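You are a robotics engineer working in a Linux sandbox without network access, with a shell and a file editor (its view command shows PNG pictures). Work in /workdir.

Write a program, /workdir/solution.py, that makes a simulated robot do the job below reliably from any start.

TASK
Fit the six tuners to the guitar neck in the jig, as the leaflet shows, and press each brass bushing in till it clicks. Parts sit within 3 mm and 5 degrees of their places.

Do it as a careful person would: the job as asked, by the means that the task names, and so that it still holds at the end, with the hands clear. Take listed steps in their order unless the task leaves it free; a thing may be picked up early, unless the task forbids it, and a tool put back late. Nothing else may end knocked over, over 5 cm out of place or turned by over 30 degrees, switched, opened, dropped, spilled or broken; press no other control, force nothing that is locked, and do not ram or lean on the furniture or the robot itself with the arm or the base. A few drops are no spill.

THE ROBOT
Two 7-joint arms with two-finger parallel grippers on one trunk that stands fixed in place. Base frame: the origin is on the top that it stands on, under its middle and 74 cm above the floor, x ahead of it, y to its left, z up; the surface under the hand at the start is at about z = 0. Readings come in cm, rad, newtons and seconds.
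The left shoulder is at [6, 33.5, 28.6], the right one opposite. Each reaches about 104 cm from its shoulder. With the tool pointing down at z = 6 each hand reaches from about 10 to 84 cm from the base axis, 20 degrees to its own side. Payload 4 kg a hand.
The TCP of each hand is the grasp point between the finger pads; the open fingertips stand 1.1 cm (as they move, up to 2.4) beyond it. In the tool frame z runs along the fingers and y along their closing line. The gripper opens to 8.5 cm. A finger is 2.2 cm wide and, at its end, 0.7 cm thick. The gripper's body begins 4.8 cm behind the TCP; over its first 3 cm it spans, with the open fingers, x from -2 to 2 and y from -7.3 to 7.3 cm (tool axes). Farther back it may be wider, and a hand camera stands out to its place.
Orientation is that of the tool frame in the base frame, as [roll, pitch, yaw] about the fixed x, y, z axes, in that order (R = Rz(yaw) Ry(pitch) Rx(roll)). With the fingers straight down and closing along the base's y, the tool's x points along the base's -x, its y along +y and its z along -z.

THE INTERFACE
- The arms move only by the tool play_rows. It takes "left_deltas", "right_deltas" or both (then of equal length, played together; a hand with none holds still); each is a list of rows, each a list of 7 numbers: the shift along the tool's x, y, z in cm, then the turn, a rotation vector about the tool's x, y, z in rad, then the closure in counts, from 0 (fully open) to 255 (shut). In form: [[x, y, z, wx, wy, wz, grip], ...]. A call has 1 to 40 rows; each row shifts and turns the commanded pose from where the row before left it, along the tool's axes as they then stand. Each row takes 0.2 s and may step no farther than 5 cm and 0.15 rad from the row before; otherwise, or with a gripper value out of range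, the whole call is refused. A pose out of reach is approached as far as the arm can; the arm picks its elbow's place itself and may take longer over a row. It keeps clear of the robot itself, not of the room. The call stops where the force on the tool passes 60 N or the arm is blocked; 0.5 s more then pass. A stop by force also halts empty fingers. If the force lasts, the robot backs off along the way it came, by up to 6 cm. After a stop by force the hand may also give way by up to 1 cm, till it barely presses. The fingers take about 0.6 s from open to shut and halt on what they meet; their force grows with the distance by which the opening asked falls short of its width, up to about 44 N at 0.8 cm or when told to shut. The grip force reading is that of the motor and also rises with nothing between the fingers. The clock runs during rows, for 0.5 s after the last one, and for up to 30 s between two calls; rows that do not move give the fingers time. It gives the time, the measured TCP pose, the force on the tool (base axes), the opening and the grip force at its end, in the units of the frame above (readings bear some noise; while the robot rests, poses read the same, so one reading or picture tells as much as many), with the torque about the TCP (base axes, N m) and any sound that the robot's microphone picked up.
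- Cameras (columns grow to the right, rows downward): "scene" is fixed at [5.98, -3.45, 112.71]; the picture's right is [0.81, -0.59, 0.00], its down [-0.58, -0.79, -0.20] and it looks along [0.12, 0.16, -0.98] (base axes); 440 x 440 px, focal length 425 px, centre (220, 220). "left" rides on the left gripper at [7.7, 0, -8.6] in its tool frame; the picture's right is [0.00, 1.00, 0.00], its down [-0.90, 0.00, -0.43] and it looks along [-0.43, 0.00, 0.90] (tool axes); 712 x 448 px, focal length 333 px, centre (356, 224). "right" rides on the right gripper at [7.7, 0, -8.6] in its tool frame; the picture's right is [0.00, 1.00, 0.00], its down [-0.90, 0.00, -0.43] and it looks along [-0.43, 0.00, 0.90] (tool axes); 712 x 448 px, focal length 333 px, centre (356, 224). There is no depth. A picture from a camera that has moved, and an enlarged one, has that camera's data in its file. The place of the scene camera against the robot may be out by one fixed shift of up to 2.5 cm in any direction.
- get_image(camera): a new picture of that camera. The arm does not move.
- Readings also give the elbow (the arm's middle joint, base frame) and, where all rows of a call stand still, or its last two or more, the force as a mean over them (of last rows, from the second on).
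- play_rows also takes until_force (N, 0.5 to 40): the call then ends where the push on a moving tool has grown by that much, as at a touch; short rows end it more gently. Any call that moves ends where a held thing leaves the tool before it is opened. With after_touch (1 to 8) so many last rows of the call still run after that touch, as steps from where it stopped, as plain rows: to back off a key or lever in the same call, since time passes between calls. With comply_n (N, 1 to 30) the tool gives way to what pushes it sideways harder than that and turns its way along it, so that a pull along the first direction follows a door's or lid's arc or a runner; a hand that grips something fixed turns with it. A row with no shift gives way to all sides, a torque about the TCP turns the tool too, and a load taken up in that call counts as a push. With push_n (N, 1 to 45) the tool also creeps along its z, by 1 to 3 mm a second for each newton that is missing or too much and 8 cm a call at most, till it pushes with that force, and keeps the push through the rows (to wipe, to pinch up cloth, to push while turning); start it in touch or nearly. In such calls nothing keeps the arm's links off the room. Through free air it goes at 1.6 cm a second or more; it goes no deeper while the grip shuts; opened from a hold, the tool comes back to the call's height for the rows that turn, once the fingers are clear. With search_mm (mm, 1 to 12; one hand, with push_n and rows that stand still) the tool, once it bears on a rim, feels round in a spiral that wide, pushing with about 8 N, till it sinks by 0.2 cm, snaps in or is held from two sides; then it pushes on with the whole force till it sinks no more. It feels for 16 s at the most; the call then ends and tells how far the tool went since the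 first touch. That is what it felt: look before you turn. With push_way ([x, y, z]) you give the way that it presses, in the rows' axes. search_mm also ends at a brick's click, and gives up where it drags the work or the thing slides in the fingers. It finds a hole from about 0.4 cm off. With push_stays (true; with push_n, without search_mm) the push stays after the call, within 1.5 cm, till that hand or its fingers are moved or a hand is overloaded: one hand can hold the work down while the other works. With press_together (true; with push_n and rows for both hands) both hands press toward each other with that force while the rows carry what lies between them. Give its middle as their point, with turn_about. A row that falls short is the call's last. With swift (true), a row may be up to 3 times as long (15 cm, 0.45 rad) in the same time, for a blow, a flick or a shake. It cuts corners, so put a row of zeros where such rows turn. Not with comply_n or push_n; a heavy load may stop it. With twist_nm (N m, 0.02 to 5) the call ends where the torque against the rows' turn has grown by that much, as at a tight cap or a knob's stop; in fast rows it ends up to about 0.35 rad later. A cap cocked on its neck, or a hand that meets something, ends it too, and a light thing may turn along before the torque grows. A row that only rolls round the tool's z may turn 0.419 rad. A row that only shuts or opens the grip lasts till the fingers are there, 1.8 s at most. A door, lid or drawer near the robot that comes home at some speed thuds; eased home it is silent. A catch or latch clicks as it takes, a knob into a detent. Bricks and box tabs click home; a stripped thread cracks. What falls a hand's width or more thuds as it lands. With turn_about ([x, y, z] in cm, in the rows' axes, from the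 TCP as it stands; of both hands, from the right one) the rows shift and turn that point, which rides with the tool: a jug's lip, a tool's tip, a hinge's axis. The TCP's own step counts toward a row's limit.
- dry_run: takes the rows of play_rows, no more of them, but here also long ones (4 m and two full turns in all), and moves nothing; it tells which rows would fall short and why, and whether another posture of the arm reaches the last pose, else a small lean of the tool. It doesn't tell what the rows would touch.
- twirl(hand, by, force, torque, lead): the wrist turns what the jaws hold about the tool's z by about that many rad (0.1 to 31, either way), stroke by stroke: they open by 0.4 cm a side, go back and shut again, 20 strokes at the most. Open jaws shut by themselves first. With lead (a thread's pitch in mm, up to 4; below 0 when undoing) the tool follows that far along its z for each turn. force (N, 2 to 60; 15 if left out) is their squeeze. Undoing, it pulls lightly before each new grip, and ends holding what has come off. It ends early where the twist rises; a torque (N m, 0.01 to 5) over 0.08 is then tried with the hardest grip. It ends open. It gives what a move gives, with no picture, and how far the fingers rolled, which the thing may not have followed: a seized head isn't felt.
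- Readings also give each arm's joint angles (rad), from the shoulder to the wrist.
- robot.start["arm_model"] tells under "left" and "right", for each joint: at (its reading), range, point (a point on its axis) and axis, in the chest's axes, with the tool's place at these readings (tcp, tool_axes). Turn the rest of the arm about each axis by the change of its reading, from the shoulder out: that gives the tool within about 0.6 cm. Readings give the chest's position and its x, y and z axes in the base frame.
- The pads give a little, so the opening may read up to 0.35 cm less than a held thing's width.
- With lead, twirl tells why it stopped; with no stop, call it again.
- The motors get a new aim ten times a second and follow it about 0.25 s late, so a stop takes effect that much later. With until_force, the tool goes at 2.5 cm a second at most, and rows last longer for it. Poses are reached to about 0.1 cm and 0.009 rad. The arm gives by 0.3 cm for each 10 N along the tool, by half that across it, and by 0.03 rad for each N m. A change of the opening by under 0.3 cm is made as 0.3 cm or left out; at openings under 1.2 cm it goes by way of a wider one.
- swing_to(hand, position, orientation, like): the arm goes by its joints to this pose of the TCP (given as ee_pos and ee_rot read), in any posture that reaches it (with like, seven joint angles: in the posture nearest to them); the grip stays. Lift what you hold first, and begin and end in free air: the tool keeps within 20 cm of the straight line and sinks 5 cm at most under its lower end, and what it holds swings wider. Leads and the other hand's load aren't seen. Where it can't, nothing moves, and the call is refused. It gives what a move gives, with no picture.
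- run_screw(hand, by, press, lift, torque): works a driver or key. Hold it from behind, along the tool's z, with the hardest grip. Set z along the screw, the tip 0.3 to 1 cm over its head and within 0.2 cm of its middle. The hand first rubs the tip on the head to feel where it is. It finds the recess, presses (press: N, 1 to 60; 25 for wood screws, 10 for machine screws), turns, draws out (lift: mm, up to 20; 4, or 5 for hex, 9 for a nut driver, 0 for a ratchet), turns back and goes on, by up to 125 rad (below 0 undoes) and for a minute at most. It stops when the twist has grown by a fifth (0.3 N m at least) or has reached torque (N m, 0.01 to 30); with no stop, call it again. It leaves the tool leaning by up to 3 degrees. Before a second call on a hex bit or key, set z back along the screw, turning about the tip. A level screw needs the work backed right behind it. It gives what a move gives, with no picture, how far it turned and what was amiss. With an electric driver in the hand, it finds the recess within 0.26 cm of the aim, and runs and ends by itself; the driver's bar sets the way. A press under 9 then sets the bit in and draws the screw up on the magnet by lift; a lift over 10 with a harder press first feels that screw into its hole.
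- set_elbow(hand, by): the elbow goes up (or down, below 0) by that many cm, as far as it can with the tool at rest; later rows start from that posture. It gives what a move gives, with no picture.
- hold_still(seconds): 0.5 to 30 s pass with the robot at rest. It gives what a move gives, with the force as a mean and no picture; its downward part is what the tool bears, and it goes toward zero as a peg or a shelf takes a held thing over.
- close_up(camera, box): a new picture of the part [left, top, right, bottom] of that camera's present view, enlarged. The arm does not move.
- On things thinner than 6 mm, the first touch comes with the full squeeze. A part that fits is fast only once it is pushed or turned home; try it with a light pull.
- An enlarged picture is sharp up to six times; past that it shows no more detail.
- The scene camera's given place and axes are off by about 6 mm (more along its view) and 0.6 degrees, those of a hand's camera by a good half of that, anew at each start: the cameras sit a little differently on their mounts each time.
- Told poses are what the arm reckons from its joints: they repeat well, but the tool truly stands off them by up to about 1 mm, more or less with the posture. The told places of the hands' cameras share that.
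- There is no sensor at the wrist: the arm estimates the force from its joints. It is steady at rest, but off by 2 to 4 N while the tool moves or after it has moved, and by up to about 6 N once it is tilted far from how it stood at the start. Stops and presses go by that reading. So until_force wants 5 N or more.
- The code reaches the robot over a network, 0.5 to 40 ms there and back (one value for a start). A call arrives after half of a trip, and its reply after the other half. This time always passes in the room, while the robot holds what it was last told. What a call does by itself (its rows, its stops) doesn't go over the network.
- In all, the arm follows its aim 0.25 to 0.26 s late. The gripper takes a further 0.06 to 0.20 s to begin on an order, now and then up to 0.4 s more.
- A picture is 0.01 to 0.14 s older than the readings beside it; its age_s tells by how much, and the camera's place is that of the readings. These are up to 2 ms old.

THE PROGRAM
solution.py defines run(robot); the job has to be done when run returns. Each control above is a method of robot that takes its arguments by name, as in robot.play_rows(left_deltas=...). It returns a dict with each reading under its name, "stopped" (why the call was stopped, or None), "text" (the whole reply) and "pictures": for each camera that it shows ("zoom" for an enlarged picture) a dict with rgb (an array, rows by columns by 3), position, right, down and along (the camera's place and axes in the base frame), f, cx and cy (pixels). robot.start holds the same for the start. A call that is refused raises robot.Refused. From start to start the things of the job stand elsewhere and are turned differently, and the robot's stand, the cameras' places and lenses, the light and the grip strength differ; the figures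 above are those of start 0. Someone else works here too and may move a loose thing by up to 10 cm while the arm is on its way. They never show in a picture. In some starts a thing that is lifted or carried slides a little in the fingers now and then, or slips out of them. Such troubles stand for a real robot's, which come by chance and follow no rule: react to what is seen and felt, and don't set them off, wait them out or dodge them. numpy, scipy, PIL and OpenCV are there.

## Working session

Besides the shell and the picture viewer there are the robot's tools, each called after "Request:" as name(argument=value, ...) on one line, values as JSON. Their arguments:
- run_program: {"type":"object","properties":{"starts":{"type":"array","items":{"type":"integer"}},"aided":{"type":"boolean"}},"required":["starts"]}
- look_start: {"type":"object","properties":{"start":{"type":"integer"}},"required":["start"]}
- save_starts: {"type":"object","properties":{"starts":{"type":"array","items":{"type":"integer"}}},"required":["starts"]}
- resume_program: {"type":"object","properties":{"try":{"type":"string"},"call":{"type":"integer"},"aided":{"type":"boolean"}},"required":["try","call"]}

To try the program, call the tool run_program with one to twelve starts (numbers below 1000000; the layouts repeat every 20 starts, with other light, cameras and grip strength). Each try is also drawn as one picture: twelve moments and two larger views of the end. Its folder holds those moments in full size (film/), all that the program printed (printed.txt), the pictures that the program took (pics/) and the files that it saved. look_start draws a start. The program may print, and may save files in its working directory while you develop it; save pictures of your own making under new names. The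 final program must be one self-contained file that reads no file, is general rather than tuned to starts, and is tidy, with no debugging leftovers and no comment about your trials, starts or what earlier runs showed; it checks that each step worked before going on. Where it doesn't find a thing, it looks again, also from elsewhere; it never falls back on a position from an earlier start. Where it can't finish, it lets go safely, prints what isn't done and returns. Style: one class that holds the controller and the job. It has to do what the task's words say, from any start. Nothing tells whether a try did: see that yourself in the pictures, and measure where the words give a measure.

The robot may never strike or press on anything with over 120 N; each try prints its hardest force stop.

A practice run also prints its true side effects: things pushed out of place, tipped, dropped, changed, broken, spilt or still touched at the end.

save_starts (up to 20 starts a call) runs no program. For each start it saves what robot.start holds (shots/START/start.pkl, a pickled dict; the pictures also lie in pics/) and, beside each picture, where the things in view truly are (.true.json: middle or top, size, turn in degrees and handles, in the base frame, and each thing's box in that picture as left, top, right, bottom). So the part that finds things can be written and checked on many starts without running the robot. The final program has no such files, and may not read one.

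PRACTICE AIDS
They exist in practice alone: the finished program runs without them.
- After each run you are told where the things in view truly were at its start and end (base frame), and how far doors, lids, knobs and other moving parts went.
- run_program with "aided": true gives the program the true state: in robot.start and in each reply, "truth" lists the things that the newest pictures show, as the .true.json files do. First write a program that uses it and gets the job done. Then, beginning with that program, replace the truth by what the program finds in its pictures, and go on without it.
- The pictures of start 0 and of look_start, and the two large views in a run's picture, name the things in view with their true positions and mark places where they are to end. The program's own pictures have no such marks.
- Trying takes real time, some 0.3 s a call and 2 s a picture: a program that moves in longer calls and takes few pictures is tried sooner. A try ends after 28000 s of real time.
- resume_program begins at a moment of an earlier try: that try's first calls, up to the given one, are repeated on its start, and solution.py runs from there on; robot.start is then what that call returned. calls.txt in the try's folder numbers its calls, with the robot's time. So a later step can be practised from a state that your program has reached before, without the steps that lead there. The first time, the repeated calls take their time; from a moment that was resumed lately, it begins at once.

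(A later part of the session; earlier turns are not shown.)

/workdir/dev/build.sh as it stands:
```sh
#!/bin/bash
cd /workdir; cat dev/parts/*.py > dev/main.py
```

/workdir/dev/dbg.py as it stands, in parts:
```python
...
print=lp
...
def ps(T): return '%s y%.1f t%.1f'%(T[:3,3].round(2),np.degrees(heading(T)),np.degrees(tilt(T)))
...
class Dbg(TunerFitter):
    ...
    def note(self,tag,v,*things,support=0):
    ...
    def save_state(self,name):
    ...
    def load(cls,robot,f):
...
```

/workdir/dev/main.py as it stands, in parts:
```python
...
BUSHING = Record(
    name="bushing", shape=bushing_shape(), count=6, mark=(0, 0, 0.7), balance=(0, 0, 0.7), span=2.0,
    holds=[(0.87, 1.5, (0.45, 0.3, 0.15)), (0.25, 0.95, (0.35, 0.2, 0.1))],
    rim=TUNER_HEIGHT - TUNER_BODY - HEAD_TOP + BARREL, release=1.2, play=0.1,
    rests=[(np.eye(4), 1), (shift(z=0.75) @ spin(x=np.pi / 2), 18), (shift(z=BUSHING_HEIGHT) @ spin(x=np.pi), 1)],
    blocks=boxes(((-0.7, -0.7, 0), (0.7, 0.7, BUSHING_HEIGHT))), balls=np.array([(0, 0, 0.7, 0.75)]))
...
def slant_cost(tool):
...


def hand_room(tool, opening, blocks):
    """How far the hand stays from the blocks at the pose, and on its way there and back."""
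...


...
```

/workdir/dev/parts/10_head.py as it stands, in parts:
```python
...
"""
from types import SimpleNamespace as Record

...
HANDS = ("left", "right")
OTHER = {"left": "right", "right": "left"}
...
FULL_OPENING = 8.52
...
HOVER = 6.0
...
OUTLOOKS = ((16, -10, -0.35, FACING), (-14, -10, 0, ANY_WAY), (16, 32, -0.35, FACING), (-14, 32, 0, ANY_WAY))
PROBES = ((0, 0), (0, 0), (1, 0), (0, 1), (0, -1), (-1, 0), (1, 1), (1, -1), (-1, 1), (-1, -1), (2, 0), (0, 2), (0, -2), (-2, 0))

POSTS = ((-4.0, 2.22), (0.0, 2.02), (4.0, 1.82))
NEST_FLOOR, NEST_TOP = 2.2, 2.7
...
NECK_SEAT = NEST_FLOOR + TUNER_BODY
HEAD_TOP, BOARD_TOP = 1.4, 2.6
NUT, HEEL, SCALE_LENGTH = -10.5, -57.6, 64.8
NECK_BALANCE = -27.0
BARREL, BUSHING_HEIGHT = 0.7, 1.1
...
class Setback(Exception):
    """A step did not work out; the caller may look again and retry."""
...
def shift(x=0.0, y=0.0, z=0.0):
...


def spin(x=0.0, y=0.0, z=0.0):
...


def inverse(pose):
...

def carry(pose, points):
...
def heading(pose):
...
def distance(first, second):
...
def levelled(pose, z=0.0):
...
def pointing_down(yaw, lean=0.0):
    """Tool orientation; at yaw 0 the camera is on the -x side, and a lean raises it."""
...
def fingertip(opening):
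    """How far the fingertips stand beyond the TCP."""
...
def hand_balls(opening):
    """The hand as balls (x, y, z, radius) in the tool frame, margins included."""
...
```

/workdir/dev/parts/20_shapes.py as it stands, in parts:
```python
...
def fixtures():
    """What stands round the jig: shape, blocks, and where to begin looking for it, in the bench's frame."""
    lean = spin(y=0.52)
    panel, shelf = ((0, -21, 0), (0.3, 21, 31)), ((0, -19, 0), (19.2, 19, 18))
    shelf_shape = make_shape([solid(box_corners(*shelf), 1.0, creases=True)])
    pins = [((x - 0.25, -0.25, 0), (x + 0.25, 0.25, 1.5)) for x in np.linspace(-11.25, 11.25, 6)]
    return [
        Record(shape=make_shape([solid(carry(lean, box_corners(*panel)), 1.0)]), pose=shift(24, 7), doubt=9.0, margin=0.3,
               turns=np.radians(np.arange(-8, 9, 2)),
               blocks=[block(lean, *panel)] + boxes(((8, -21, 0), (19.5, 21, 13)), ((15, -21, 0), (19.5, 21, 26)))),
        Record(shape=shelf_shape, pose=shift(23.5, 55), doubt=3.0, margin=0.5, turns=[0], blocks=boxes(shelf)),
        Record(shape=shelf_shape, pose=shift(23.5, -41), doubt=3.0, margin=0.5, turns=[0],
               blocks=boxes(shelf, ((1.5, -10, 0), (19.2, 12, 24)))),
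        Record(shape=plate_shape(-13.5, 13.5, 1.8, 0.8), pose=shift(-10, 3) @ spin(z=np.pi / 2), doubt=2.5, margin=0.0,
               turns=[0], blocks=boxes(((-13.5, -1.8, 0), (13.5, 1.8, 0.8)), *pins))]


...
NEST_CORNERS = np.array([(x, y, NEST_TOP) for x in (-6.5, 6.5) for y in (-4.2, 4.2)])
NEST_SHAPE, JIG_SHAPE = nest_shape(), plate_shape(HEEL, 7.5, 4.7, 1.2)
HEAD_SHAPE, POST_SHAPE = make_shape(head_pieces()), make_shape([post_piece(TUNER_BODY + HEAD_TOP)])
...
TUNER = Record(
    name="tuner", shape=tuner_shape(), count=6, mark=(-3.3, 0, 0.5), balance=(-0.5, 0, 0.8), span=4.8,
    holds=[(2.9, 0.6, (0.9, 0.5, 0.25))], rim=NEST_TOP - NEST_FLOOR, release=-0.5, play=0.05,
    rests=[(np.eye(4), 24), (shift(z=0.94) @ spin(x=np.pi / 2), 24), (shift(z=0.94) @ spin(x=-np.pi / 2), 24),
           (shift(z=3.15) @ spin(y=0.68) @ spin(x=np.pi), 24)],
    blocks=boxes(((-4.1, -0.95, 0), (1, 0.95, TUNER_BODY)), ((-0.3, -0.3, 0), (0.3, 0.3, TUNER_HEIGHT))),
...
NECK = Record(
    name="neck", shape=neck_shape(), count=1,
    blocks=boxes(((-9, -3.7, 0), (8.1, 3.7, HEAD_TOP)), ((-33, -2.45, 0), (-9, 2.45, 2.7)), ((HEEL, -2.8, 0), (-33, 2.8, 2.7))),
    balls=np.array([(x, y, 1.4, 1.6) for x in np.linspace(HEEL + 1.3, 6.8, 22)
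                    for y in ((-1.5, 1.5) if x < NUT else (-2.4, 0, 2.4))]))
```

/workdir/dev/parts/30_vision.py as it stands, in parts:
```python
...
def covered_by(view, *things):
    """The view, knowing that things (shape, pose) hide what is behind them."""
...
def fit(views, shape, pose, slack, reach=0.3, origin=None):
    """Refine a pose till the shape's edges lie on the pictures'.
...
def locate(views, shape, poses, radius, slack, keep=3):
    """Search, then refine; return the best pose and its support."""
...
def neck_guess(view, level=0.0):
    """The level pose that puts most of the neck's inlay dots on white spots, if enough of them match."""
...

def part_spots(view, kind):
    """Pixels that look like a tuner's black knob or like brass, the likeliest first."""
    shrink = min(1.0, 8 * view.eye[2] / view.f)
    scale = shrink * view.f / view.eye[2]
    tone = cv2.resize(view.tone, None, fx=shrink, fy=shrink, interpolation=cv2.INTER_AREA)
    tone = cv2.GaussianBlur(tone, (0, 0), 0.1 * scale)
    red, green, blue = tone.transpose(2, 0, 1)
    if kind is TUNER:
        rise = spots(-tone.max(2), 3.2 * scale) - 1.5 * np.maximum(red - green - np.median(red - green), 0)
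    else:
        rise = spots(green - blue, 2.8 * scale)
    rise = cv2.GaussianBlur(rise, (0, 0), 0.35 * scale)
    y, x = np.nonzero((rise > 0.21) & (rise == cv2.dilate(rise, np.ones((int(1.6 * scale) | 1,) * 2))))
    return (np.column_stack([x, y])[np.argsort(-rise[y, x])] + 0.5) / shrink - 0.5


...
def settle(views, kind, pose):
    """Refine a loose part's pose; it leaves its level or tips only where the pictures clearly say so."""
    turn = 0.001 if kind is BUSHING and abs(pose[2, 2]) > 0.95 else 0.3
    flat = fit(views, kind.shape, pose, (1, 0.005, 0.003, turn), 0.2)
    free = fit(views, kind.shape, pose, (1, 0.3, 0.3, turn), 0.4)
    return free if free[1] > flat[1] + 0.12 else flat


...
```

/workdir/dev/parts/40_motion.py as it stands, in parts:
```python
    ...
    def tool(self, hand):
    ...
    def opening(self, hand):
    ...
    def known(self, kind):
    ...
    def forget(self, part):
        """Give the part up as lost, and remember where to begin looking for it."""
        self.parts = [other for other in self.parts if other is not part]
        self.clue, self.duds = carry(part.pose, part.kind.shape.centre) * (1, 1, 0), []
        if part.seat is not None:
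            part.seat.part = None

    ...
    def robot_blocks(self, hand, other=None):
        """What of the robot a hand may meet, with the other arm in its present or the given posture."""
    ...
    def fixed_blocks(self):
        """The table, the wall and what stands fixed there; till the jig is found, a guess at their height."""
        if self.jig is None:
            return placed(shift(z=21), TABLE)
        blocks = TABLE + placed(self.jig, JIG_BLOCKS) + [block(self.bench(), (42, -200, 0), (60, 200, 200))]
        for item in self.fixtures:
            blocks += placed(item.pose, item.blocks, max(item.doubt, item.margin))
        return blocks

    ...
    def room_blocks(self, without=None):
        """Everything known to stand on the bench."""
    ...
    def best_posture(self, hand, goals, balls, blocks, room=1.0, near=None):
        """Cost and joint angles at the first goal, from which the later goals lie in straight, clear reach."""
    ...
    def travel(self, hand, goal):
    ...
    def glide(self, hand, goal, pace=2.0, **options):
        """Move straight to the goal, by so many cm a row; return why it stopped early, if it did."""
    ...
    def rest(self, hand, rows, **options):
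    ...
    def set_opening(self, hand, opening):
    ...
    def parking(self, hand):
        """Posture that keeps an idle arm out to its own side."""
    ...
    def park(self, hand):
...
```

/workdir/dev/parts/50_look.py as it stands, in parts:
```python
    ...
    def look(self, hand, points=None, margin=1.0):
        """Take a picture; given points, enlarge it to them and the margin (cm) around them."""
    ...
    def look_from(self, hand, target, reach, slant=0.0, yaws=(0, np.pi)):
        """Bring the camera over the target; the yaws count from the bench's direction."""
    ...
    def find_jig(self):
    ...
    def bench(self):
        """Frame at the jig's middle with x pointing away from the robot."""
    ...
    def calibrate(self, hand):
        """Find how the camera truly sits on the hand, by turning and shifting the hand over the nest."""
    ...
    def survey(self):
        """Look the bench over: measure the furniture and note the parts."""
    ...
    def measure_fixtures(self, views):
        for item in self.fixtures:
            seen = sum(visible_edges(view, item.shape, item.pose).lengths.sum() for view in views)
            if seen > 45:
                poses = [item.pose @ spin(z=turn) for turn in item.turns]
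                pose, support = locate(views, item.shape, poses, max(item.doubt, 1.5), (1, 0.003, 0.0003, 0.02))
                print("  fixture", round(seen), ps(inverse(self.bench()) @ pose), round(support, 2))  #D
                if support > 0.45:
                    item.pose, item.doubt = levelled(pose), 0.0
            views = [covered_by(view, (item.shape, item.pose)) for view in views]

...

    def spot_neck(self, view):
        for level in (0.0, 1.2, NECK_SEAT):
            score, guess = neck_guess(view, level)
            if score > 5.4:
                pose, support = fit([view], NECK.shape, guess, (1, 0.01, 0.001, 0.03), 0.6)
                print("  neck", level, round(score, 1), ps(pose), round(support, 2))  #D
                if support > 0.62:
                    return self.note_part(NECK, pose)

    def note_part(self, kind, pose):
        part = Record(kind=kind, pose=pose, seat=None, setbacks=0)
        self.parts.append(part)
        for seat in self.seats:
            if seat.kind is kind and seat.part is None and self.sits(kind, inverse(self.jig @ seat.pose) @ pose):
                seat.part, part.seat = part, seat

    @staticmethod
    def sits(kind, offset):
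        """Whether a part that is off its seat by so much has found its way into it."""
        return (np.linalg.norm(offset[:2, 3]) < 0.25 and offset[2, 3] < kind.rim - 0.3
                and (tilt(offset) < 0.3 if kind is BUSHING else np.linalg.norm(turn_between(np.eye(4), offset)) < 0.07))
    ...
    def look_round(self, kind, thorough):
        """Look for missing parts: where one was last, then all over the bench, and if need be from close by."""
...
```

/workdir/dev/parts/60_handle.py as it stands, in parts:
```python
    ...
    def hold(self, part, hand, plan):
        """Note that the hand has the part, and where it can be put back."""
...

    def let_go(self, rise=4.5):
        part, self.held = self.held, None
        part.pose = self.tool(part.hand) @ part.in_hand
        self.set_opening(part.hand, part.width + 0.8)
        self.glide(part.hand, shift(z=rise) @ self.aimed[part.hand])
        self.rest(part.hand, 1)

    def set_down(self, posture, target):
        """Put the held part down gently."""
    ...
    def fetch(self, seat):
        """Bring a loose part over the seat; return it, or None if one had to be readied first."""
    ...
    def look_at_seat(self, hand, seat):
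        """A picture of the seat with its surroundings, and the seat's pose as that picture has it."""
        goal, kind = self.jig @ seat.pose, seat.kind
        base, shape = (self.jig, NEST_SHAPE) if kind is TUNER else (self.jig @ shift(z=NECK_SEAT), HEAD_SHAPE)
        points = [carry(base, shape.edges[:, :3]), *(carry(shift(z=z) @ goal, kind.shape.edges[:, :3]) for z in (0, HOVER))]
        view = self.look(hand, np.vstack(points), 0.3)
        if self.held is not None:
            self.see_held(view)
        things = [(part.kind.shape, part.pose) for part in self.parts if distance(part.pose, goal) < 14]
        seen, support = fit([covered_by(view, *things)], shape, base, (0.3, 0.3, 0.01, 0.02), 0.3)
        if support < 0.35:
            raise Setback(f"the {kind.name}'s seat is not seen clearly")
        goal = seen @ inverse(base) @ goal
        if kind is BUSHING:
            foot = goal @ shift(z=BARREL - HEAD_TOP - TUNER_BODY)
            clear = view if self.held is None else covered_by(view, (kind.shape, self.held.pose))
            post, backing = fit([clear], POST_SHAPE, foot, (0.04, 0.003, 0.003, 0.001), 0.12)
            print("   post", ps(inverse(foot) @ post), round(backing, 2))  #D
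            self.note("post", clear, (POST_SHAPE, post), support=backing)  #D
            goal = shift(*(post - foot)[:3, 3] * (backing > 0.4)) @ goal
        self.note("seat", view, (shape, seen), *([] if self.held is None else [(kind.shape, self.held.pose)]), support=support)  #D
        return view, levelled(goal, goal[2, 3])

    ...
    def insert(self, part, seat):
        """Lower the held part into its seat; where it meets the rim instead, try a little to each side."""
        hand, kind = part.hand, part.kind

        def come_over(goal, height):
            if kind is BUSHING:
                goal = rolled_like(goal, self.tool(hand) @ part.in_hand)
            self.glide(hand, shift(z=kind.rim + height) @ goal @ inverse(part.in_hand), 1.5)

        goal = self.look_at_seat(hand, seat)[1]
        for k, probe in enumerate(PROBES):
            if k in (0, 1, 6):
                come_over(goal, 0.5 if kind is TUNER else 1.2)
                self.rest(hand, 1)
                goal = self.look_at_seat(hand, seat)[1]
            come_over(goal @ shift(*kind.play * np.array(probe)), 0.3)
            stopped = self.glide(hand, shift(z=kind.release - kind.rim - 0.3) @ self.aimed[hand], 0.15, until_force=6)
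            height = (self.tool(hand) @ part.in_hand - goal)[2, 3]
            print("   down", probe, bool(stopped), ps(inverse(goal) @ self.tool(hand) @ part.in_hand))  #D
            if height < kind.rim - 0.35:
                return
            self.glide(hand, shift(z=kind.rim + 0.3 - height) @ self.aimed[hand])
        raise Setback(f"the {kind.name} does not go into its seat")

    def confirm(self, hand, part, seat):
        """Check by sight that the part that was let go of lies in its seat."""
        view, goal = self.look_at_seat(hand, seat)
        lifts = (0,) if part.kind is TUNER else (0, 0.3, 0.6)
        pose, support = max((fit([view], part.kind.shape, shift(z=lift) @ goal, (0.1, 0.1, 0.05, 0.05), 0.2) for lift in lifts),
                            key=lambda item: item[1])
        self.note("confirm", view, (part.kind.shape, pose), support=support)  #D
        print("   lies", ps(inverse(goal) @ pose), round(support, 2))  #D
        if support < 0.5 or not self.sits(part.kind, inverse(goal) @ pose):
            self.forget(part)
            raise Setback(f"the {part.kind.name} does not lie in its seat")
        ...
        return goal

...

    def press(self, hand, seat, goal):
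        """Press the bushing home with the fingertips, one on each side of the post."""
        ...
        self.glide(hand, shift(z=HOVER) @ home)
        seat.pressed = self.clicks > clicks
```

View /tmp/a.png

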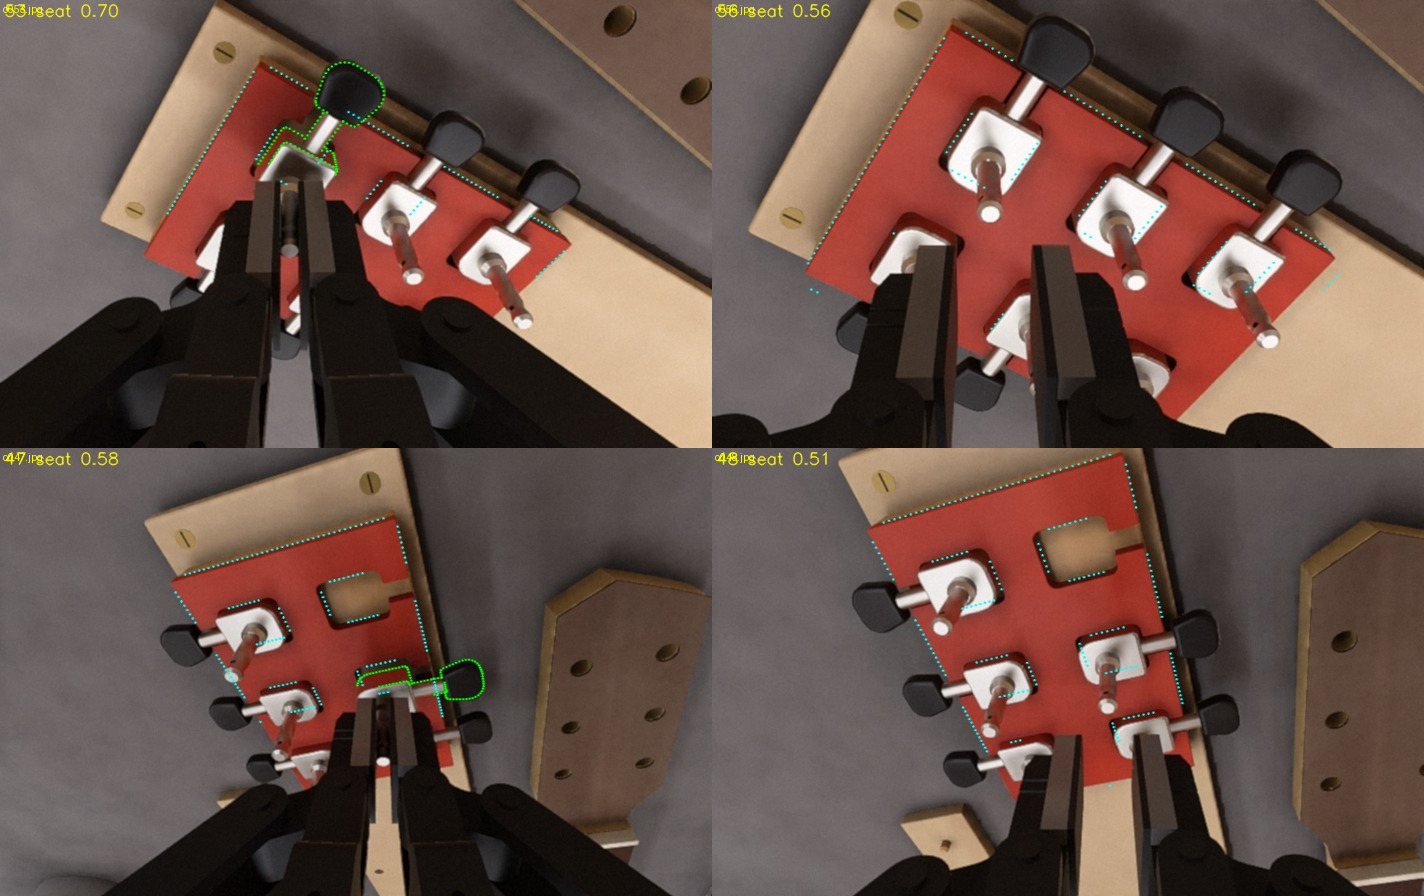

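```bash
cd /workdir/dev; python - <<'E'
s=open('parts/60_handle.py').read()
a=s.index('        goal = self.look_at_seat(hand, seat)[1]\n        for k, probe'); b=s.index('    def confirm(')
s=s[:a]+'''        come_over(self.look_at_seat(hand, seat)[1], 0.5 if kind is TUNER else 1.2)
        self.rest(hand, 1)
        view, goal = self.look_at_seat(hand, seat)
        sight = carry(goal, (0, 0, kind.rim)) - view.eye
        for probe in PROBES:
            come_over(shift(*kind.play * carry(spin(z=np.arctan2(sight[1], sight[0])), (*probe, 0))) @ goal, 0.3)
            stopped = self.glide(hand, shift(z=kind.release - kind.rim - 0.3) @ self.aimed[hand], 0.15, until_force=6)  #D self.glide(hand, shift(z=kind.release - kind.rim - 0.3) @ self.aimed[hand], 0.15, until_force=6)
            height = (self.tool(hand) @ part.in_hand - goal)[2, 3]
            print("   down", probe, bool(stopped), ps(inverse(goal) @ self.tool(hand) @ part.in_hand))  #D
            if height < kind.rim - 0.35:
                return
            self.glide(hand, shift(z=0.35) @ self.aimed[hand])
            # The touch tells the height truly, and so how far along the line of sight the seat lies.
            goal = shift(*sight / sight[2] * np.clip(height - kind.rim + 0.05, -0.3, 0.3)) @ goal
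        raise Setback(f"the {kind.name} does not go into its seat")

'''+s[b:]
s=s.replace("shape, base, (0.3, 0.3, 0.01, 0.02), 0.3)","shape, base, (0.15, 0.03, 0.003, 0.008), 0.3)")
open('parts/60_handle.py','w').write(s)

s=open('parts/30_vision.py').read()
s=s.replace('''    return free if free[1] > flat[1] + 0.12 else flat
''','''    return max(flat, (free[0], free[1] - 0.1), key=lambda item: item[1])
''')
open('parts/30_vision.py','w').write(s)

s=open('parts/20_shapes.py').read()
s=s.replace("doubt=9.0, margin=0.3","leeway=9.0, margin=9.0").replace("doubt=3.0, margin=0.5","leeway=3.0, margin=3.0").replace("doubt=2.5, margin=0.0","leeway=2.5, margin=0.0")
open('parts/20_shapes.py','w').write(s)
s=open('parts/40_motion.py').read()
s=s.replace("max(item.doubt, item.margin)","item.margin")
open('parts/40_motion.py','w').write(s)
s=open('parts/50_look.py').read()
s=s.replace("max(item.doubt, 1.5)","item.leeway").replace("item.pose, item.doubt = levelled(pose), 0.0","item.pose, item.leeway, item.margin = levelled(pose), 1.5, min(item.margin, 0.4)")
open('parts/50_look.py','w').write(s)
s=open('parts/10_head.py').read()
s=s.replace("PROBES = ((0, 0), (0, 0), (1, 0), (0, 1), (0, -1), (-1, 0), (1, 1), (1, -1), (-1, 1), (-1, -1), (2, 0), (0, 2), (0, -2), (-2, 0))",
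"PROBES = ((0, 0), (0, 0), (1, 0), (0, 1), (0, -1), (-1, 0), (1, 1), (1, -1), (-1, 1), (-1, -1),\n          (2, 0), (0, 2), (0, -2), (-2, 0), (3, 0), (-3, 0))")
open('parts/10_head.py','w').write(s)
E
cat > parts/65_neck.py <<'E'
    # ------------------------------------------------------------ the neck

    def plan_neck(self, neck):
        """Choose how to hold the neck near its balance point, so that it can be brought beside the jig and onto it."""
        room = self.room_blocks(without=neck)
        beside = shift(*11 * self.bench()[:2, 0], 8) @ self.jig
        best = None
        for hand, along, yaw, lean in product(HANDS, (0, 2, -2, 4, -4), (0, np.pi), (0, 0.25, -0.25, 0.5, -0.5)):
            grip = shift(NECK_BALANCE + along, 0, 0.8 + abs(lean)) @ pointing_down(yaw, lean) @ shift(z=-fingertip(4.8))
            cost = 0.3 * abs(along) + 2 * slant_cost(grip) + 4 * (hand == self.nest_hand())
            if best and cost > best.cost or hand_room(neck.pose @ grip, 6.6, room) < 0.1:
                continue
            blocks, balls = room + self.robot_blocks(hand, self.parking(OTHER[hand])), hand_balls(6.6)
            start = self.best_posture(hand, [neck.pose @ grip @ shift(z=-HOVER), neck.pose @ grip], balls, blocks)
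            goals = [beside @ grip, *(shift(z=z) @ self.jig @ grip for z in (8, NECK_SEAT))]
            end = start and self.best_posture(hand, goals, balls, blocks, near=start[1])
            if end and (not best or cost + start[0] + end[0] < best.cost):
                best = Record(cost=cost + start[0] + end[0], hand=hand, grip=grip, start=start[1], end=end[1])
        return best

    def nest_hand(self):
        return min(HANDS, key=lambda hand: np.linalg.norm(self.arms[hand].joints[1] - carry(self.jig, (25, 0, 0))))

    def take_neck(self, neck, plan):
        hand = plan.hand
        print("plan neck", ps(neck.pose), hand, round(plan.cost, 2), ps(plan.grip @ spin(y=np.pi)), "t", round(self.reading["t"]))  #D
        self.park(OTHER[hand])
        self.set_opening(hand, 6.6)
        self.travel(hand, plan.start)
        for height in (3, 0):
            view = self.look(hand)
            pose, support = fit([view], NECK.shape, neck.pose, (0.5, 0.01, 0.001, 0.02), 0.6)
            self.note("neck", view, (NECK.shape, pose), support=support)  #D
            if support < 0.5 or distance(pose @ plan.grip, neck.pose @ plan.grip) > 1:
                self.forget(neck)
                raise Setback("the neck is not where it was")
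            neck.pose = pose
            if self.glide(hand, pose @ plan.grip @ shift(z=-height), 1.0, until_force=10):
                raise Setback("the fingers do not get round the neck")
        self.set_opening(hand, 0)
        self.rest(hand, 3)
        print("  grip", self.opening(hand), self.reading[hand + "_contact_force"], self.reading[hand + "_torque"])  #D
        if not 4.2 < self.opening(hand) < 5.4:
            self.set_opening(hand, 6.6)
            raise Setback("the grip on the neck failed")
        self.hold(neck, hand, plan)
        self.glide(hand, shift(z=5) @ self.aimed[hand], 0.7)
        self.rest(hand, 3)  #D
        print("  lifted", self.opening(hand), self.reading[hand + "_contact_force"], self.reading[hand + "_torque"], ps(self.tool(hand) @ neck.in_hand))  #D

    def watch_jig(self, watcher):
        """Bring the camera over the nest; return the jig's pose as that camera has it."""
        self.look_from(watcher, carry(self.jig, (0, 0, 7)), 25, yaws=np.radians([0, 180, 20, -20, 160, -160, 90, -90]))
        things = [(part.kind.shape, part.pose) for part in self.known(TUNER)]
        wide, close = self.look(watcher), self.look(watcher, carry(self.jig, NEST_CORNERS), 1.5)
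        nest, support = fit([covered_by(close, *things)], NEST_SHAPE, self.jig, (0.3, 0.1, 0.003, 0.02), 0.3)
        board, backing = fit([wide], JIG_SHAPE, nest, (0.3, 0.1, 0.002, 0.02), 0.3)
        self.note("jig", wide, (NEST_SHAPE, nest), (JIG_SHAPE, board), support=backing)  #D
        if min(support, backing) < 0.3:
            raise Setback("the jig is not seen clearly")
        return shift(*nest[:3, 3]) @ spin(z=heading(board))

    def watch_neck(self, watcher, pose):
        """Where the neck is that should be near the pose."""
        views = [self.look(watcher), self.look(watcher, carry(pose, HEAD_SHAPE.edges[:, :3]), 2)]
        pose, support = fit(views, NECK.shape, pose, (0.5, 0.3, 0.03, 0.02), 0.6)
        self.note("wide", views[0], (NECK.shape, pose), support=support)  #D
        self.note("close", views[1], (NECK.shape, pose), support=support)  #D
        return pose, support

    def seat_neck(self):
        """Lower the neck over the posts, while the other hand's camera watches its head."""
        if not self.known(NECK):
            return self.look_round(NECK, thorough=True)
        neck, = self.known(NECK)
        plan = self.plan_neck(neck)
        if not plan:
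            raise Setback("there is no way to take the neck")
        holder, watcher = plan.hand, OTHER[plan.hand]
        self.take_neck(neck, plan)
        self.travel(holder, plan.end)
        jig = self.watch_jig(watcher)
        for height in (8, 6.8, 6.8, 5.2, 4.2):
            print("  ", self.glide(holder, shift(z=height) @ jig @ inverse(neck.in_hand), 1.0 if height > 6 else 0.3))
            self.rest(holder, 3)
            pose, support = self.watch_neck(watcher, self.tool(holder) @ neck.in_hand)
            print("  held", ps(inverse(self.tool(holder) @ neck.in_hand) @ pose), "head", ps(inverse(jig) @ pose), "heel", carry(inverse(jig) @ pose, (-53.6, 0, 0)), self.reading[holder + "_contact_force"])
            if height > 6:
                neck.in_hand = inverse(self.tool(holder)) @ pose
        print("  ", self.glide(holder, shift(z=-1.6) @ self.aimed[holder], 0.15, until_force=8), ps(inverse(jig) @ self.tool(holder) @ neck.in_hand))
        self.let_go()
        pose, support = self.watch_neck(watcher, jig @ shift(z=NECK_SEAT))
        print("  final head", ps(inverse(jig) @ pose), "heel", carry(inverse(jig) @ pose, (-53.6, 0, 0)))
        neck.pose = self.jig @ shift(z=NECK_SEAT)

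E
sed -i 's/^from types import SimpleNamespace as Record/from itertools import product\nfrom types import SimpleNamespace as Record/' parts/10_head.py
./build.sh
cat > ../solution.py <<'E'
import sys
sys.path.insert(0,'/workdir/dev')
from dbg import *
def run(robot):
    j=Dbg.load(robot,'/workdir/runs/022_start0/tuners.state')
    j.seat_neck(); j.save_state('neck')
E
tail -2 ../runs/022_start0/calls.txt
```

```text
246 396.8 s play_rows
247 396.8 s close_up
```

Request:
resume_program(try="022_start0", call=247)

```text
start 0: the program ran to its end; ended at 448 s after 43 calls; force stops 0; side effects: none; picture: runs/023_start0/film.png
truly, at the start (base frame, cm): fretted guitar neck middle [44.2, -10.2, 1.4], turned -92.0 degrees; tuner middle [47.7, 37.3, 1.9], turned -159.0 degrees; tuner middle [26.2, 37.3, 1.9], turned 131.0 degrees; tuner middle [38.1, 39.3, 1.9], turned 45.0 degrees; tuner middle [58.3, 26.9, 1.9], turned -90.0 degrees; tuner middle [38.9, 31.6, 1.9], turned 60.0 degrees; tuner middle [42.8, 51.0, 1.9], turned 9.0 degrees; brass bushing middle [53.4, 22.9, 0.6], turned 84.0 degrees; brass bushing middle [26.1, -20.3, 0.6], turned 69.0 degrees; brass bushing middle [26.0, -12.1, 0.7], turned 88.0 degrees; fret wire carton middle [65.2, 60.0, 4.2], turned -88.0 degrees; nut blanks carton middle [65.2, 42.0, 4.2], turned -93.0 degrees; leaflet middle [66.2, -0.3, 13.3], turned -91.0 degrees
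truly, at the end (base frame, cm): fretted guitar neck middle [32.1, -3.7, 4.5], turned -90.0 degrees; tuner middle [35.9, 16.9, 3.9], turned 90.0 degrees; tuner middle [28.5, 20.9, 3.9], turned -90.0 degrees; tuner middle [28.7, 24.9, 3.9], turned -90.0 degrees; tuner middle [35.7, 20.9, 3.9], turned 90.0 degrees; tuner middle [28.3, 16.9, 3.9], turned -90.0 degrees; tuner middle [35.5, 24.9, 3.9], turned 90.0 degrees; brass bushing middle [53.4, 22.9, 0.6], turned 84.0 degrees; brass bushing middle [18.8, -13.4, 0.6], turned -64.0 degrees; brass bushing middle [26.1, -20.3, 0.6], turned 69.0 degrees; brass bushing middle [14.2, 1.5, 0.6], turned -88.0 degrees; leaflet middle [66.2, -0.3, 13.3], turned -91.0 degrees; nut blanks carton middle [65.2, 42.0, 4.2], turned -93.0 degrees
state neck t 447.9
```

```bash
cd /workdir/runs/023_start0; cut -c1-190 log.txt; python ../../dev/sheet.py /tmp/a.png 2 1 o058.jpg o060.jpg o065.jpg o066.jpg o071.jpg o072.jpg
```

```text
plan neck [44.7  14.35 -0.03] y88.3 t0.1 right 0.24 [-27.    -0.     2.92] y180.0 t0.0 t 397
  58 neck [44.78 14.35 -0.06] y88.4 t0.2 0.84
  59 neck [44.76 14.41 -0.06] y88.4 t0.2 0.84
  grip 4.76 [-2.5, 0.9, 1.4] [-0.01, -0.34, 0.24]
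  lifted 4.76 [-0.1, -0.1, -5.6] [0.07, 0.01, -0.12] [44.82 14.46  4.91] y88.4 t0.2
  60 jig [32.17 21.02  0.14] y90.4 t0.1 | [32.12 20.65  0.51] y90.0 t0.1 0.52
   None
  61 wide [32.17 21.01  8.51] y90.0 t1.0 0.58
  62 close [32.17 21.01  8.51] y90.0 t1.0 0.58
  held [0.03 0.07 0.51] y0.1 t1.0 head [-0.01  0.01  8.37] y-0.1 t1.0 heel [-53.605   0.052   8.803] [-1.0, 1.1, -6.4]
   None
  63 wide [32.18 21.1   6.69] y90.2 t1.1 0.67
  64 close [32.18 21.1   6.69] y90.2 t1.1 0.67
  held [ 0.08  0.01 -0.31] y0.2 t1.0 head [ 0.08 -0.01  6.54] y0.2 t1.1 heel [-53.514  -0.177   5.822] [-0.6, 0.2, -4.6]
   None
  65 wide [32.08 20.95  7.  ] y90.3 t1.6 0.62
  66 close [32.08 20.95  7.  ] y90.3 t1.6 0.62
  held [ 0.01  0.01 -0.01] y0.1 t1.5 head [-0.07  0.09  6.86] y0.3 t1.6 heel [-53.668  -0.142   6.332] [-0.4, 1.3, -7.4]
   None
  67 wide [32.17 20.93  5.35] y90.0 t1.2 0.73
  68 close [32.17 20.93  5.35] y90.0 t1.2 0.73
  held [-0.02 -0.04  0.11] y-0.1 t1.3 head [-0.09  0.01  5.21] y-0.0 t1.2 heel [-53.689   0.012   5.456] [-0.8, 1.6, -4.5]
   None
  69 wide [32.2  20.94  4.39] y90.1 t2.1 0.76
  70 close [32.2  20.94  4.39] y90.1 t2.1 0.76
  held [-0.04 -0.03  0.1 ] y-0.1 t2.3 head [-0.07 -0.02  4.25] y0.0 t2.1 heel [-53.67   -0.03    4.952] [-0.3, 1.6, -3.7]
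   stopped in row 11 (right hand): the force on the tool changed by as much as was asked; the commanded pose now lies on the row's line, as far along as the tool got [-0.03  0.1   2.9 ] y0.3
  71 wide [32.09 20.95  3.31] y90.2 t1.2 0.77
  72 close [32.09 20.95  3.31] y90.2 t1.2 0.77
  final head [-0.07  0.08  3.17] y0.2 t1.2 heel [-53.665  -0.077   3.236]
state neck t 447.9
```

View /tmp/a.png

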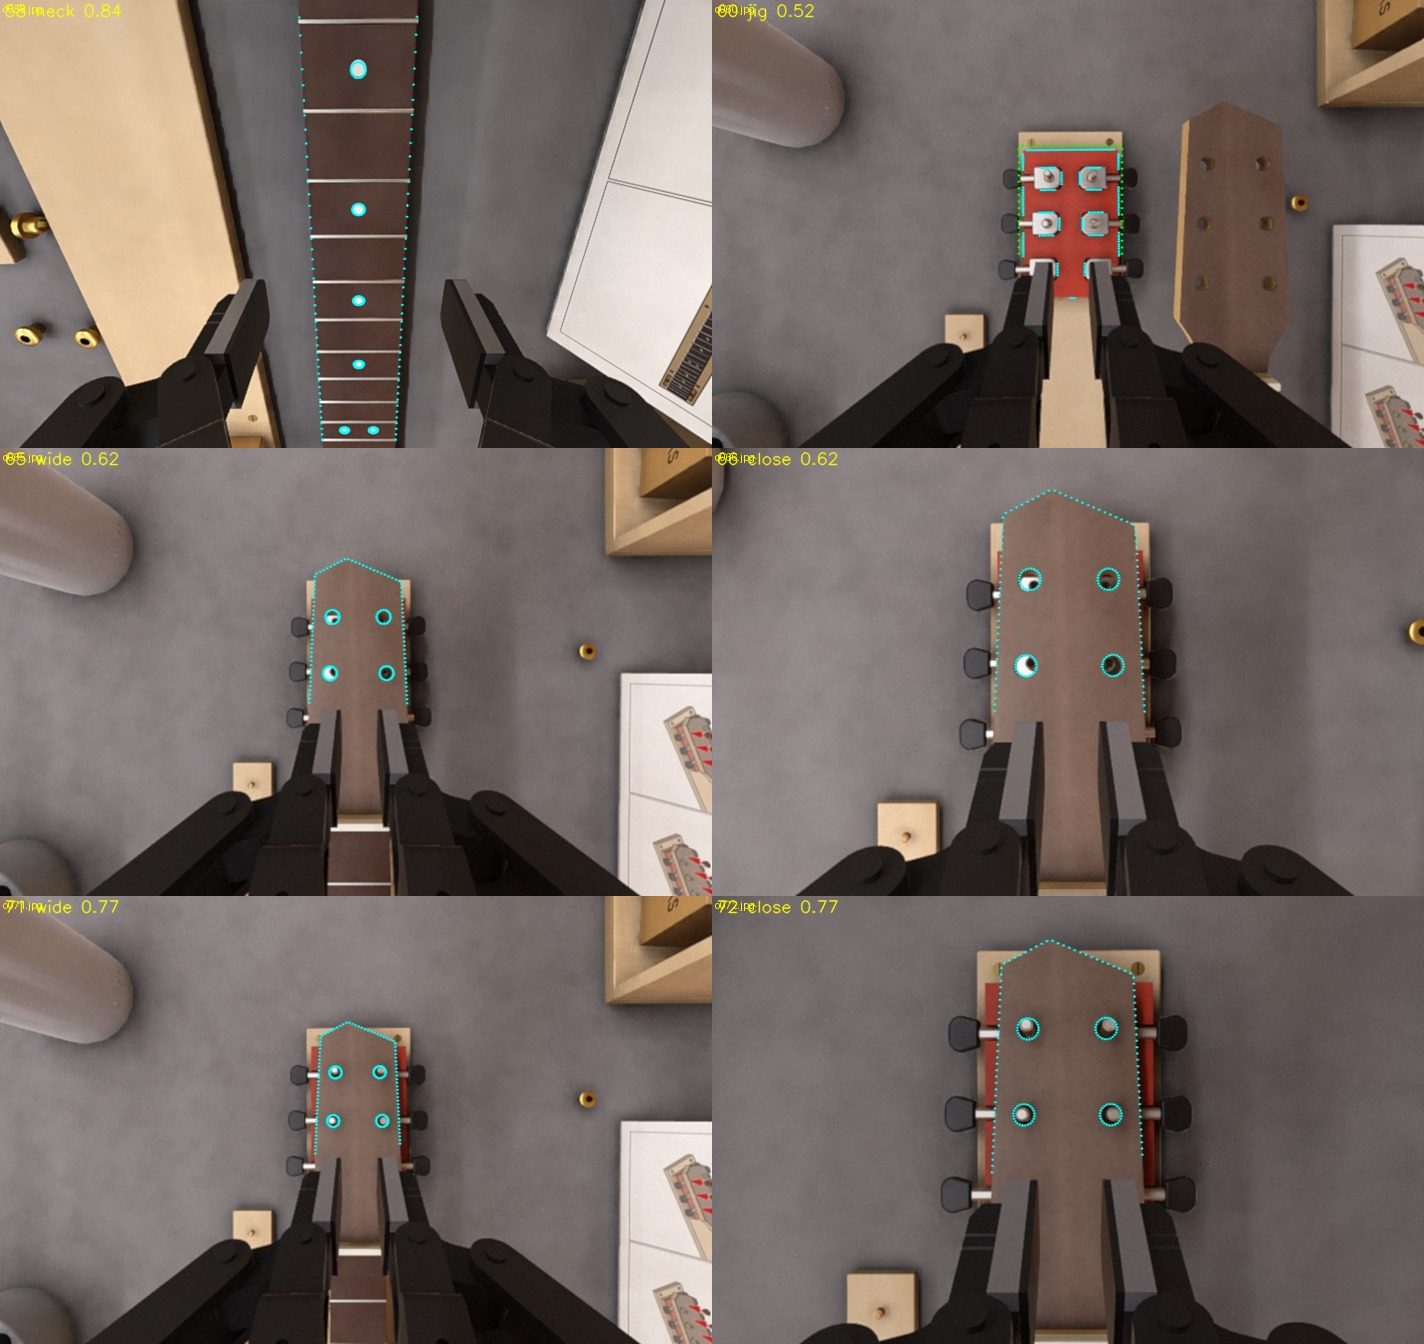

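```bash
cd /workdir/dev; python - <<'E'
s=open('parts/65_neck.py').read()
a=s.index('    def watch_jig(')
s=s[:a]+'''    def watch_jig(self, watcher):
        """Bring the camera over the nest and check the tuners; return the jig's pose as that camera has it."""
        self.set_opening(watcher, FULL_OPENING)
        for yaws in ((0, np.pi), (0.4, -0.4, 2.75, -2.75), (0.8, -0.8, 2.35, -2.35, 1.57, -1.57)):
            try:
                self.look_from(watcher, carry(self.jig, (-3, 0, 7)), 26, yaws=yaws)
                break
            except Setback:
                if self.held is None or len(yaws) > 4:
                    raise
        things = [(part.kind.shape, part.pose) for part in self.known(TUNER)]
        wide, close = self.look(watcher), self.look(watcher, carry(self.jig, NEST_CORNERS), 2.5)
        nest, support = fit([covered_by(close, *things)], NEST_SHAPE, self.jig, (0.3, 0.05, 0.002, 0.02), 0.3)
        board, backing = fit([wide], JIG_SHAPE, nest, (0.05, 0.02, 0.001, 0.01), 0.3)
        self.note("jig", wide, (NEST_SHAPE, nest), (JIG_SHAPE, board), support=backing)  #D
        if support < 0.35:
            raise Setback("the jig is not seen clearly")
        jig = shift(*nest[:3, 3]) @ spin(z=heading(board if backing > 0.4 else nest))
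        seated = [self.confirm(close, part, part.seat, jig @ part.seat.pose) for part in self.known(TUNER)]
        if not all(seated):
            raise Setback("a tuner has left its pocket")
        return jig

    def watch_neck(self, watcher, pose):
        """Where the neck is that should be near the pose."""
        views = [self.look(watcher), self.look(watcher, carry(pose, HEAD_SHAPE.edges[:, :3]), 2)]
        fits = [fit(views, NECK.shape, pose, (0.5, 0.3, 0.02, 0.02), 0.6)]
        if fits[0][1] < 0.55:
            dips = [pose @ shift(NECK_BALANCE) @ spin(y=dip) @ shift(-NECK_BALANCE) for dip in np.linspace(-0.12, 0.12, 7)]
            fits.append(locate(views, NECK.shape, dips, 3, (0.5, 0.5, 0.03, 0.02)))
        pose, support = max(fits, key=lambda item: item[1])
        self.note("wide", views[0], (NECK.shape, pose), support=support)  #D
        if support < 0.45:
            raise Setback("the neck is not seen clearly")
        head = carry(pose, (0, 0, HEAD_TOP))
        return shift(*head) @ spin(z=heading(pose)) @ spin(y=-np.arcsin(pose[2, 0])) @ shift(z=-HEAD_TOP)

    def line_up(self, neck, watcher, goal):
        """Move the held neck to the goal, and correct it till the watching camera finds it there."""
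        for _ in range(5):
            self.glide(neck.hand, goal @ inverse(neck.in_hand), 1.2)
            self.rest(neck.hand, 3)
            pose = self.watch_neck(watcher, self.tool(neck.hand) @ neck.in_hand)
            neck.in_hand = inverse(self.tool(neck.hand)) @ pose
            head, heel = carry(inverse(goal) @ pose, [(0, 0, 0), (HEEL, 0, 0)])
            print("   head", head.round(2), "heel", heel.round(2))  #D
            if np.linalg.norm(head[:2]) < 0.1 and abs(head[2]) < 0.3 and abs(heel[1]) < 0.15 and abs(heel[2]) < 0.6:
                return

    def seat_neck(self, seat):
        """Lower the neck over the posts, while the other hand's camera watches its head."""
        if not self.known(NECK):
            return self.look_round(NECK, thorough=True)
        neck, = self.known(NECK)
        plan = self.plan_neck(neck)
        if not plan:
            raise Setback("there is no way to take the neck")
        holder, watcher = plan.hand, OTHER[plan.hand]
        self.take_neck(neck, plan)
        self.travel(holder, plan.end)
        jig = self.watch_jig(watcher)
        self.glide(holder, shift(z=8) @ jig @ inverse(neck.in_hand), 1.2)
        for sway in (0, 0, 1, -1, 2, -2):
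            goal = jig @ seat.pose @ spin(z=0.003 * sway)
            self.line_up(neck, watcher, shift(z=3.8) @ goal)
            self.glide(holder, shift(z=2.9) @ goal @ inverse(neck.in_hand), 0.4)
            self.glide(holder, shift(z=-0.8) @ goal @ inverse(neck.in_hand), 0.15, until_force=9)
            height = (self.tool(holder) @ neck.in_hand - goal)[2, 3]
            print("   down", sway, ps(inverse(goal) @ self.tool(holder) @ neck.in_hand))  #D
            if height < 0.45:
                break
            self.glide(holder, shift(z=3.8 - height) @ self.aimed[holder], 0.5)
        else:
            raise Setback("the neck does not go down over the posts")
        self.let_go(spread=1.6)
        neck.pose = self.watch_neck(watcher, goal)
        head, heel = carry(inverse(jig @ seat.pose) @ neck.pose, [(0, 0, 0), (HEEL, 0, 0)])
        print("   final head", head.round(2), "heel", heel.round(2))  #D
        if np.linalg.norm(head[:2]) > 0.25 or head[2] > 0.3 or abs(heel[1]) > 0.6 or heel[2] > 0.8:
            raise Setback("the neck does not lie flat in the jig")
        self.occupy(seat, neck)

'''
s=s.replace('''            pose, support = fit([view], NECK.shape, neck.pose, (0.5, 0.01, 0.001, 0.02), 0.6)
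''','''            pose, support = settle_neck(view, neck.pose)
''')
open('parts/65_neck.py','w').write(s)

s=open('parts/30_vision.py').read()
s=s.replace('''def part_spots(''','''def settle_neck(view, pose):
    """Refine the pose of the neck at rest; it is level unless the picture clearly says otherwise."""
    flat = fit([view], NECK.shape, pose, (1, 0.01, 0.001, 0.03), 0.6)
    free = fit([view], NECK.shape, pose, (1, 1, 0.05, 0.03), 0.8)
    return max(flat, (free[0], free[1] - 0.08), key=lambda item: item[1])


def part_spots(''')
open('parts/30_vision.py','w').write(s)

s=open('parts/50_look.py').read()
a=s.index('    def spot_neck('); b=s.index('    @staticmethod')
s=s[:a]+'''    def spot_neck(self, view):
        guesses = [neck_guess(view, level) for level in (0.0, 1.5, 3.0, 4.5)]
        fits = [settle_neck(view, guess) for score, guess in guesses if score > 5.4]
        pose, support = max(fits, key=lambda item: item[1], default=(None, 0))
        print("  neck", [round(g[0], 1) for g in guesses], pose is not None and ps(pose), round(support, 2))  #D
        if support > 0.62:
            self.note_part(NECK, pose)

    def note_part(self, kind, pose):
        part = Record(kind=kind, pose=pose, seat=None, setbacks=0)
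        self.parts.append(part)
        for seat in self.seats if kind is not NECK else ():
            if seat.kind is kind and seat.part is None and self.sits(kind, inverse(self.jig @ seat.pose) @ pose):
                self.occupy(seat, part)

    def occupy(self, seat, part):
        """Note that the part lies in the seat; a bushing is done only once it has been pressed."""
        seat.part, seat.done, part.seat, part.pose = part, part.kind is not BUSHING, seat, self.jig @ seat.pose

'''+s[b:]
open('parts/50_look.py','w').write(s)
s=open('parts/40_motion.py').read()
s=s.replace("part.seat.part = None","part.seat.part, part.seat.done = None, False")
open('parts/40_motion.py','w').write(s)

s=open('parts/60_handle.py').read()
s=s.replace('''    def let_go(self, rise=4.5):''','''    def let_go(self, spread=0.8):''').replace("part.width + 0.8)","part.width + spread)").replace("shift(z=rise) @","shift(z=4.5) @")
a=s.index('    def confirm('); b=s.index('    def press(')
s=s[:a]+'''    def confirm(self, view, part, seat, goal):
        """Whether the picture shows the part lying in its seat, which it has at the goal."""
        lifts = (0,) if part.kind is TUNER else (0, 0.3, 0.6)
        pose, support = max((fit([view], part.kind.shape, shift(z=lift) @ goal, (0.1, 0.03, 0.03, 0.05), 0.2) for lift in lifts),
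                            key=lambda item: item[1])
        self.note("confirm", view, (part.kind.shape, pose), support=support)  #D
        print("   lies", ps(inverse(goal) @ pose), round(support, 2))  #D
        seated = support > 0.45 and self.sits(part.kind, inverse(goal) @ pose)
        if seated:
            self.occupy(seat, part)
        else:
            self.forget(part)
        return seated

    def fill(self, seat):
        """Fetch a tuner or bushing and fit it."""
        part = self.fetch(seat)
        if part is not None:
            self.insert(part, seat)
            self.let_go()
            view, goal = self.look_at_seat(part.hand, seat)
            if not self.confirm(view, part, seat, goal):
                raise Setback(f"the {part.kind.name} does not lie in its seat")
            if seat.kind is BUSHING:
                self.press(part.hand, seat, goal)

'''+s[b:].replace("seat.pressed =","seat.done =")
open('parts/60_handle.py','w').write(s)
E
cat > parts/70_job.py <<'E'
    # ------------------------------------------------------------- the job

    def prepare(self):
        """Find the jig, learn how the cameras sit, list the seats in the leaflet's order and look the bench over."""
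        self.find_jig()
        for hand in HANDS:
            self.calibrate(hand)
        self.list_seats()
        self.survey()

    def list_seats(self):
        near = -np.sign(self.jig[:2, 1] @ self.jig[:2, 3])
        rows = [shift(x, side * y) @ spin(z=-side * np.pi / 2) for side in (near, -near) for x, y in POSTS]
        places = [*((TUNER, shift(z=NEST_FLOOR) @ pose) for pose in rows), (NECK, shift(z=NECK_SEAT)),
                  *((BUSHING, shift(z=NECK_SEAT + HEAD_TOP - BARREL) @ pose) for pose in rows)]
        self.seats = [Record(kind=kind, pose=pose, part=None, done=False, attempts=0) for kind, pose in places]

    def recover(self):
        """After a setback: come clear, and put back what is held."""
        for hand in HANDS:
            if self.tool(hand)[2, 3] < 13:
                self.glide(hand, shift(z=4) @ self.tool(hand))
        if self.held is not None:
            self.park(OTHER[self.held.hand])
            self.set_down(*self.held.home)

    def advance(self, seat):
        """Make one attempt at what the seat still needs."""
        if self.held is not None:
            self.recover()
        elif self.clue is not None and len(self.known(seat.kind)) < seat.kind.count:
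            self.look_round(seat.kind, thorough=False)
        elif seat.kind is NECK:
            self.seat_neck(seat)
        elif seat.part is None:
            self.fill(seat)
        else:
            self.press_again(seat)

    def assemble(self, count=13):
        while True:
            seat = next((seat for seat in self.seats[:count] if not seat.done), None)
            if seat is None or seat.attempts == 20:
                return
            seat.attempts += 1
            try:
                self.advance(seat)
            except Setback as reason:
                print(f"Setback: {reason}.")
                with suppress(Setback):
                    self.recover()

E
sed -i 's/^from itertools import product/from contextlib import suppress\nfrom itertools import product/' parts/10_head.py
./build.sh
cat > ../solution.py <<'E'
import sys
sys.path.insert(0,'/workdir/dev')
from dbg import *
def run(robot):
    j=Dbg.load(robot,'/workdir/runs/022_start0/tuners.state')
    old=j.seats; j.list_seats()
    for o,s in zip(old[:6],j.seats): j.occupy(s,o.part)
    j.assemble(7); j.save_state('neck')
    j.fill(j.seats[7]); j.save_state('b1')
E
```

```text
(no output)
```

Request:
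resume_program(try="022_start0", call=247)

```text
start 0: the program ran to its end; ended at 481 s after 53 calls; force stops 0; side effects: none; picture: runs/024_start0/film.png
truly, at the start (base frame, cm): fretted guitar neck middle [44.2, -10.2, 1.4], turned -92.0 degrees; tuner middle [47.7, 37.3, 1.9], turned -159.0 degrees; tuner middle [26.2, 37.3, 1.9], turned 131.0 degrees; tuner middle [38.1, 39.3, 1.9], turned 45.0 degrees; tuner middle [58.3, 26.9, 1.9], turned -90.0 degrees; tuner middle [38.9, 31.6, 1.9], turned 60.0 degrees; tuner middle [42.8, 51.0, 1.9], turned 9.0 degrees; brass bushing middle [53.4, 22.9, 0.6], turned 84.0 degrees; brass bushing middle [26.1, -20.3, 0.6], turned 69.0 degrees; brass bushing middle [26.0, -12.1, 0.7], turned 88.0 degrees; fret wire carton middle [65.2, 60.0, 4.2], turned -88.0 degrees; nut blanks carton middle [65.2, 42.0, 4.2], turned -93.0 degrees; leaflet middle [66.2, -0.3, 13.3], turned -91.0 degrees
truly, at the end (base frame, cm): fretted guitar neck middle [32.2, -3.7, 4.5], turned -90.0 degrees; tuner middle [36.0, 17.0, 3.9], turned 91.0 degrees; tuner middle [28.6, 20.9, 3.9], turned -90.0 degrees; tuner middle [28.8, 24.9, 3.9], turned -90.0 degrees; tuner middle [35.7, 21.0, 3.9], turned 90.0 degrees; tuner middle [28.4, 16.9, 3.9], turned -90.0 degrees; tuner middle [35.5, 25.0, 3.9], turned 91.0 degrees; brass bushing middle [47.2, 25.9, 0.6], turned 84.0 degrees; brass bushing middle [22.3, -19.9, 0.6], turned 104.0 degrees; brass bushing middle [18.8, -13.4, 0.6], turned -64.0 degrees; brass bushing middle [26.1, -20.3, 0.6], turned 69.0 degrees; brass bushing middle [26.0, -12.1, 0.7], turned 88.0 degrees; brass bushing middle [14.2, 1.5, 0.6], turned -88.0 degrees; nut blanks carton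 middle [65.2, 42.0, 4.2], turned -93.0 degrees; leaflet middle [66.2, -0.3, 13.3], turned -91.0 degrees
state neck t 445.9
state b1 t 480.8
```

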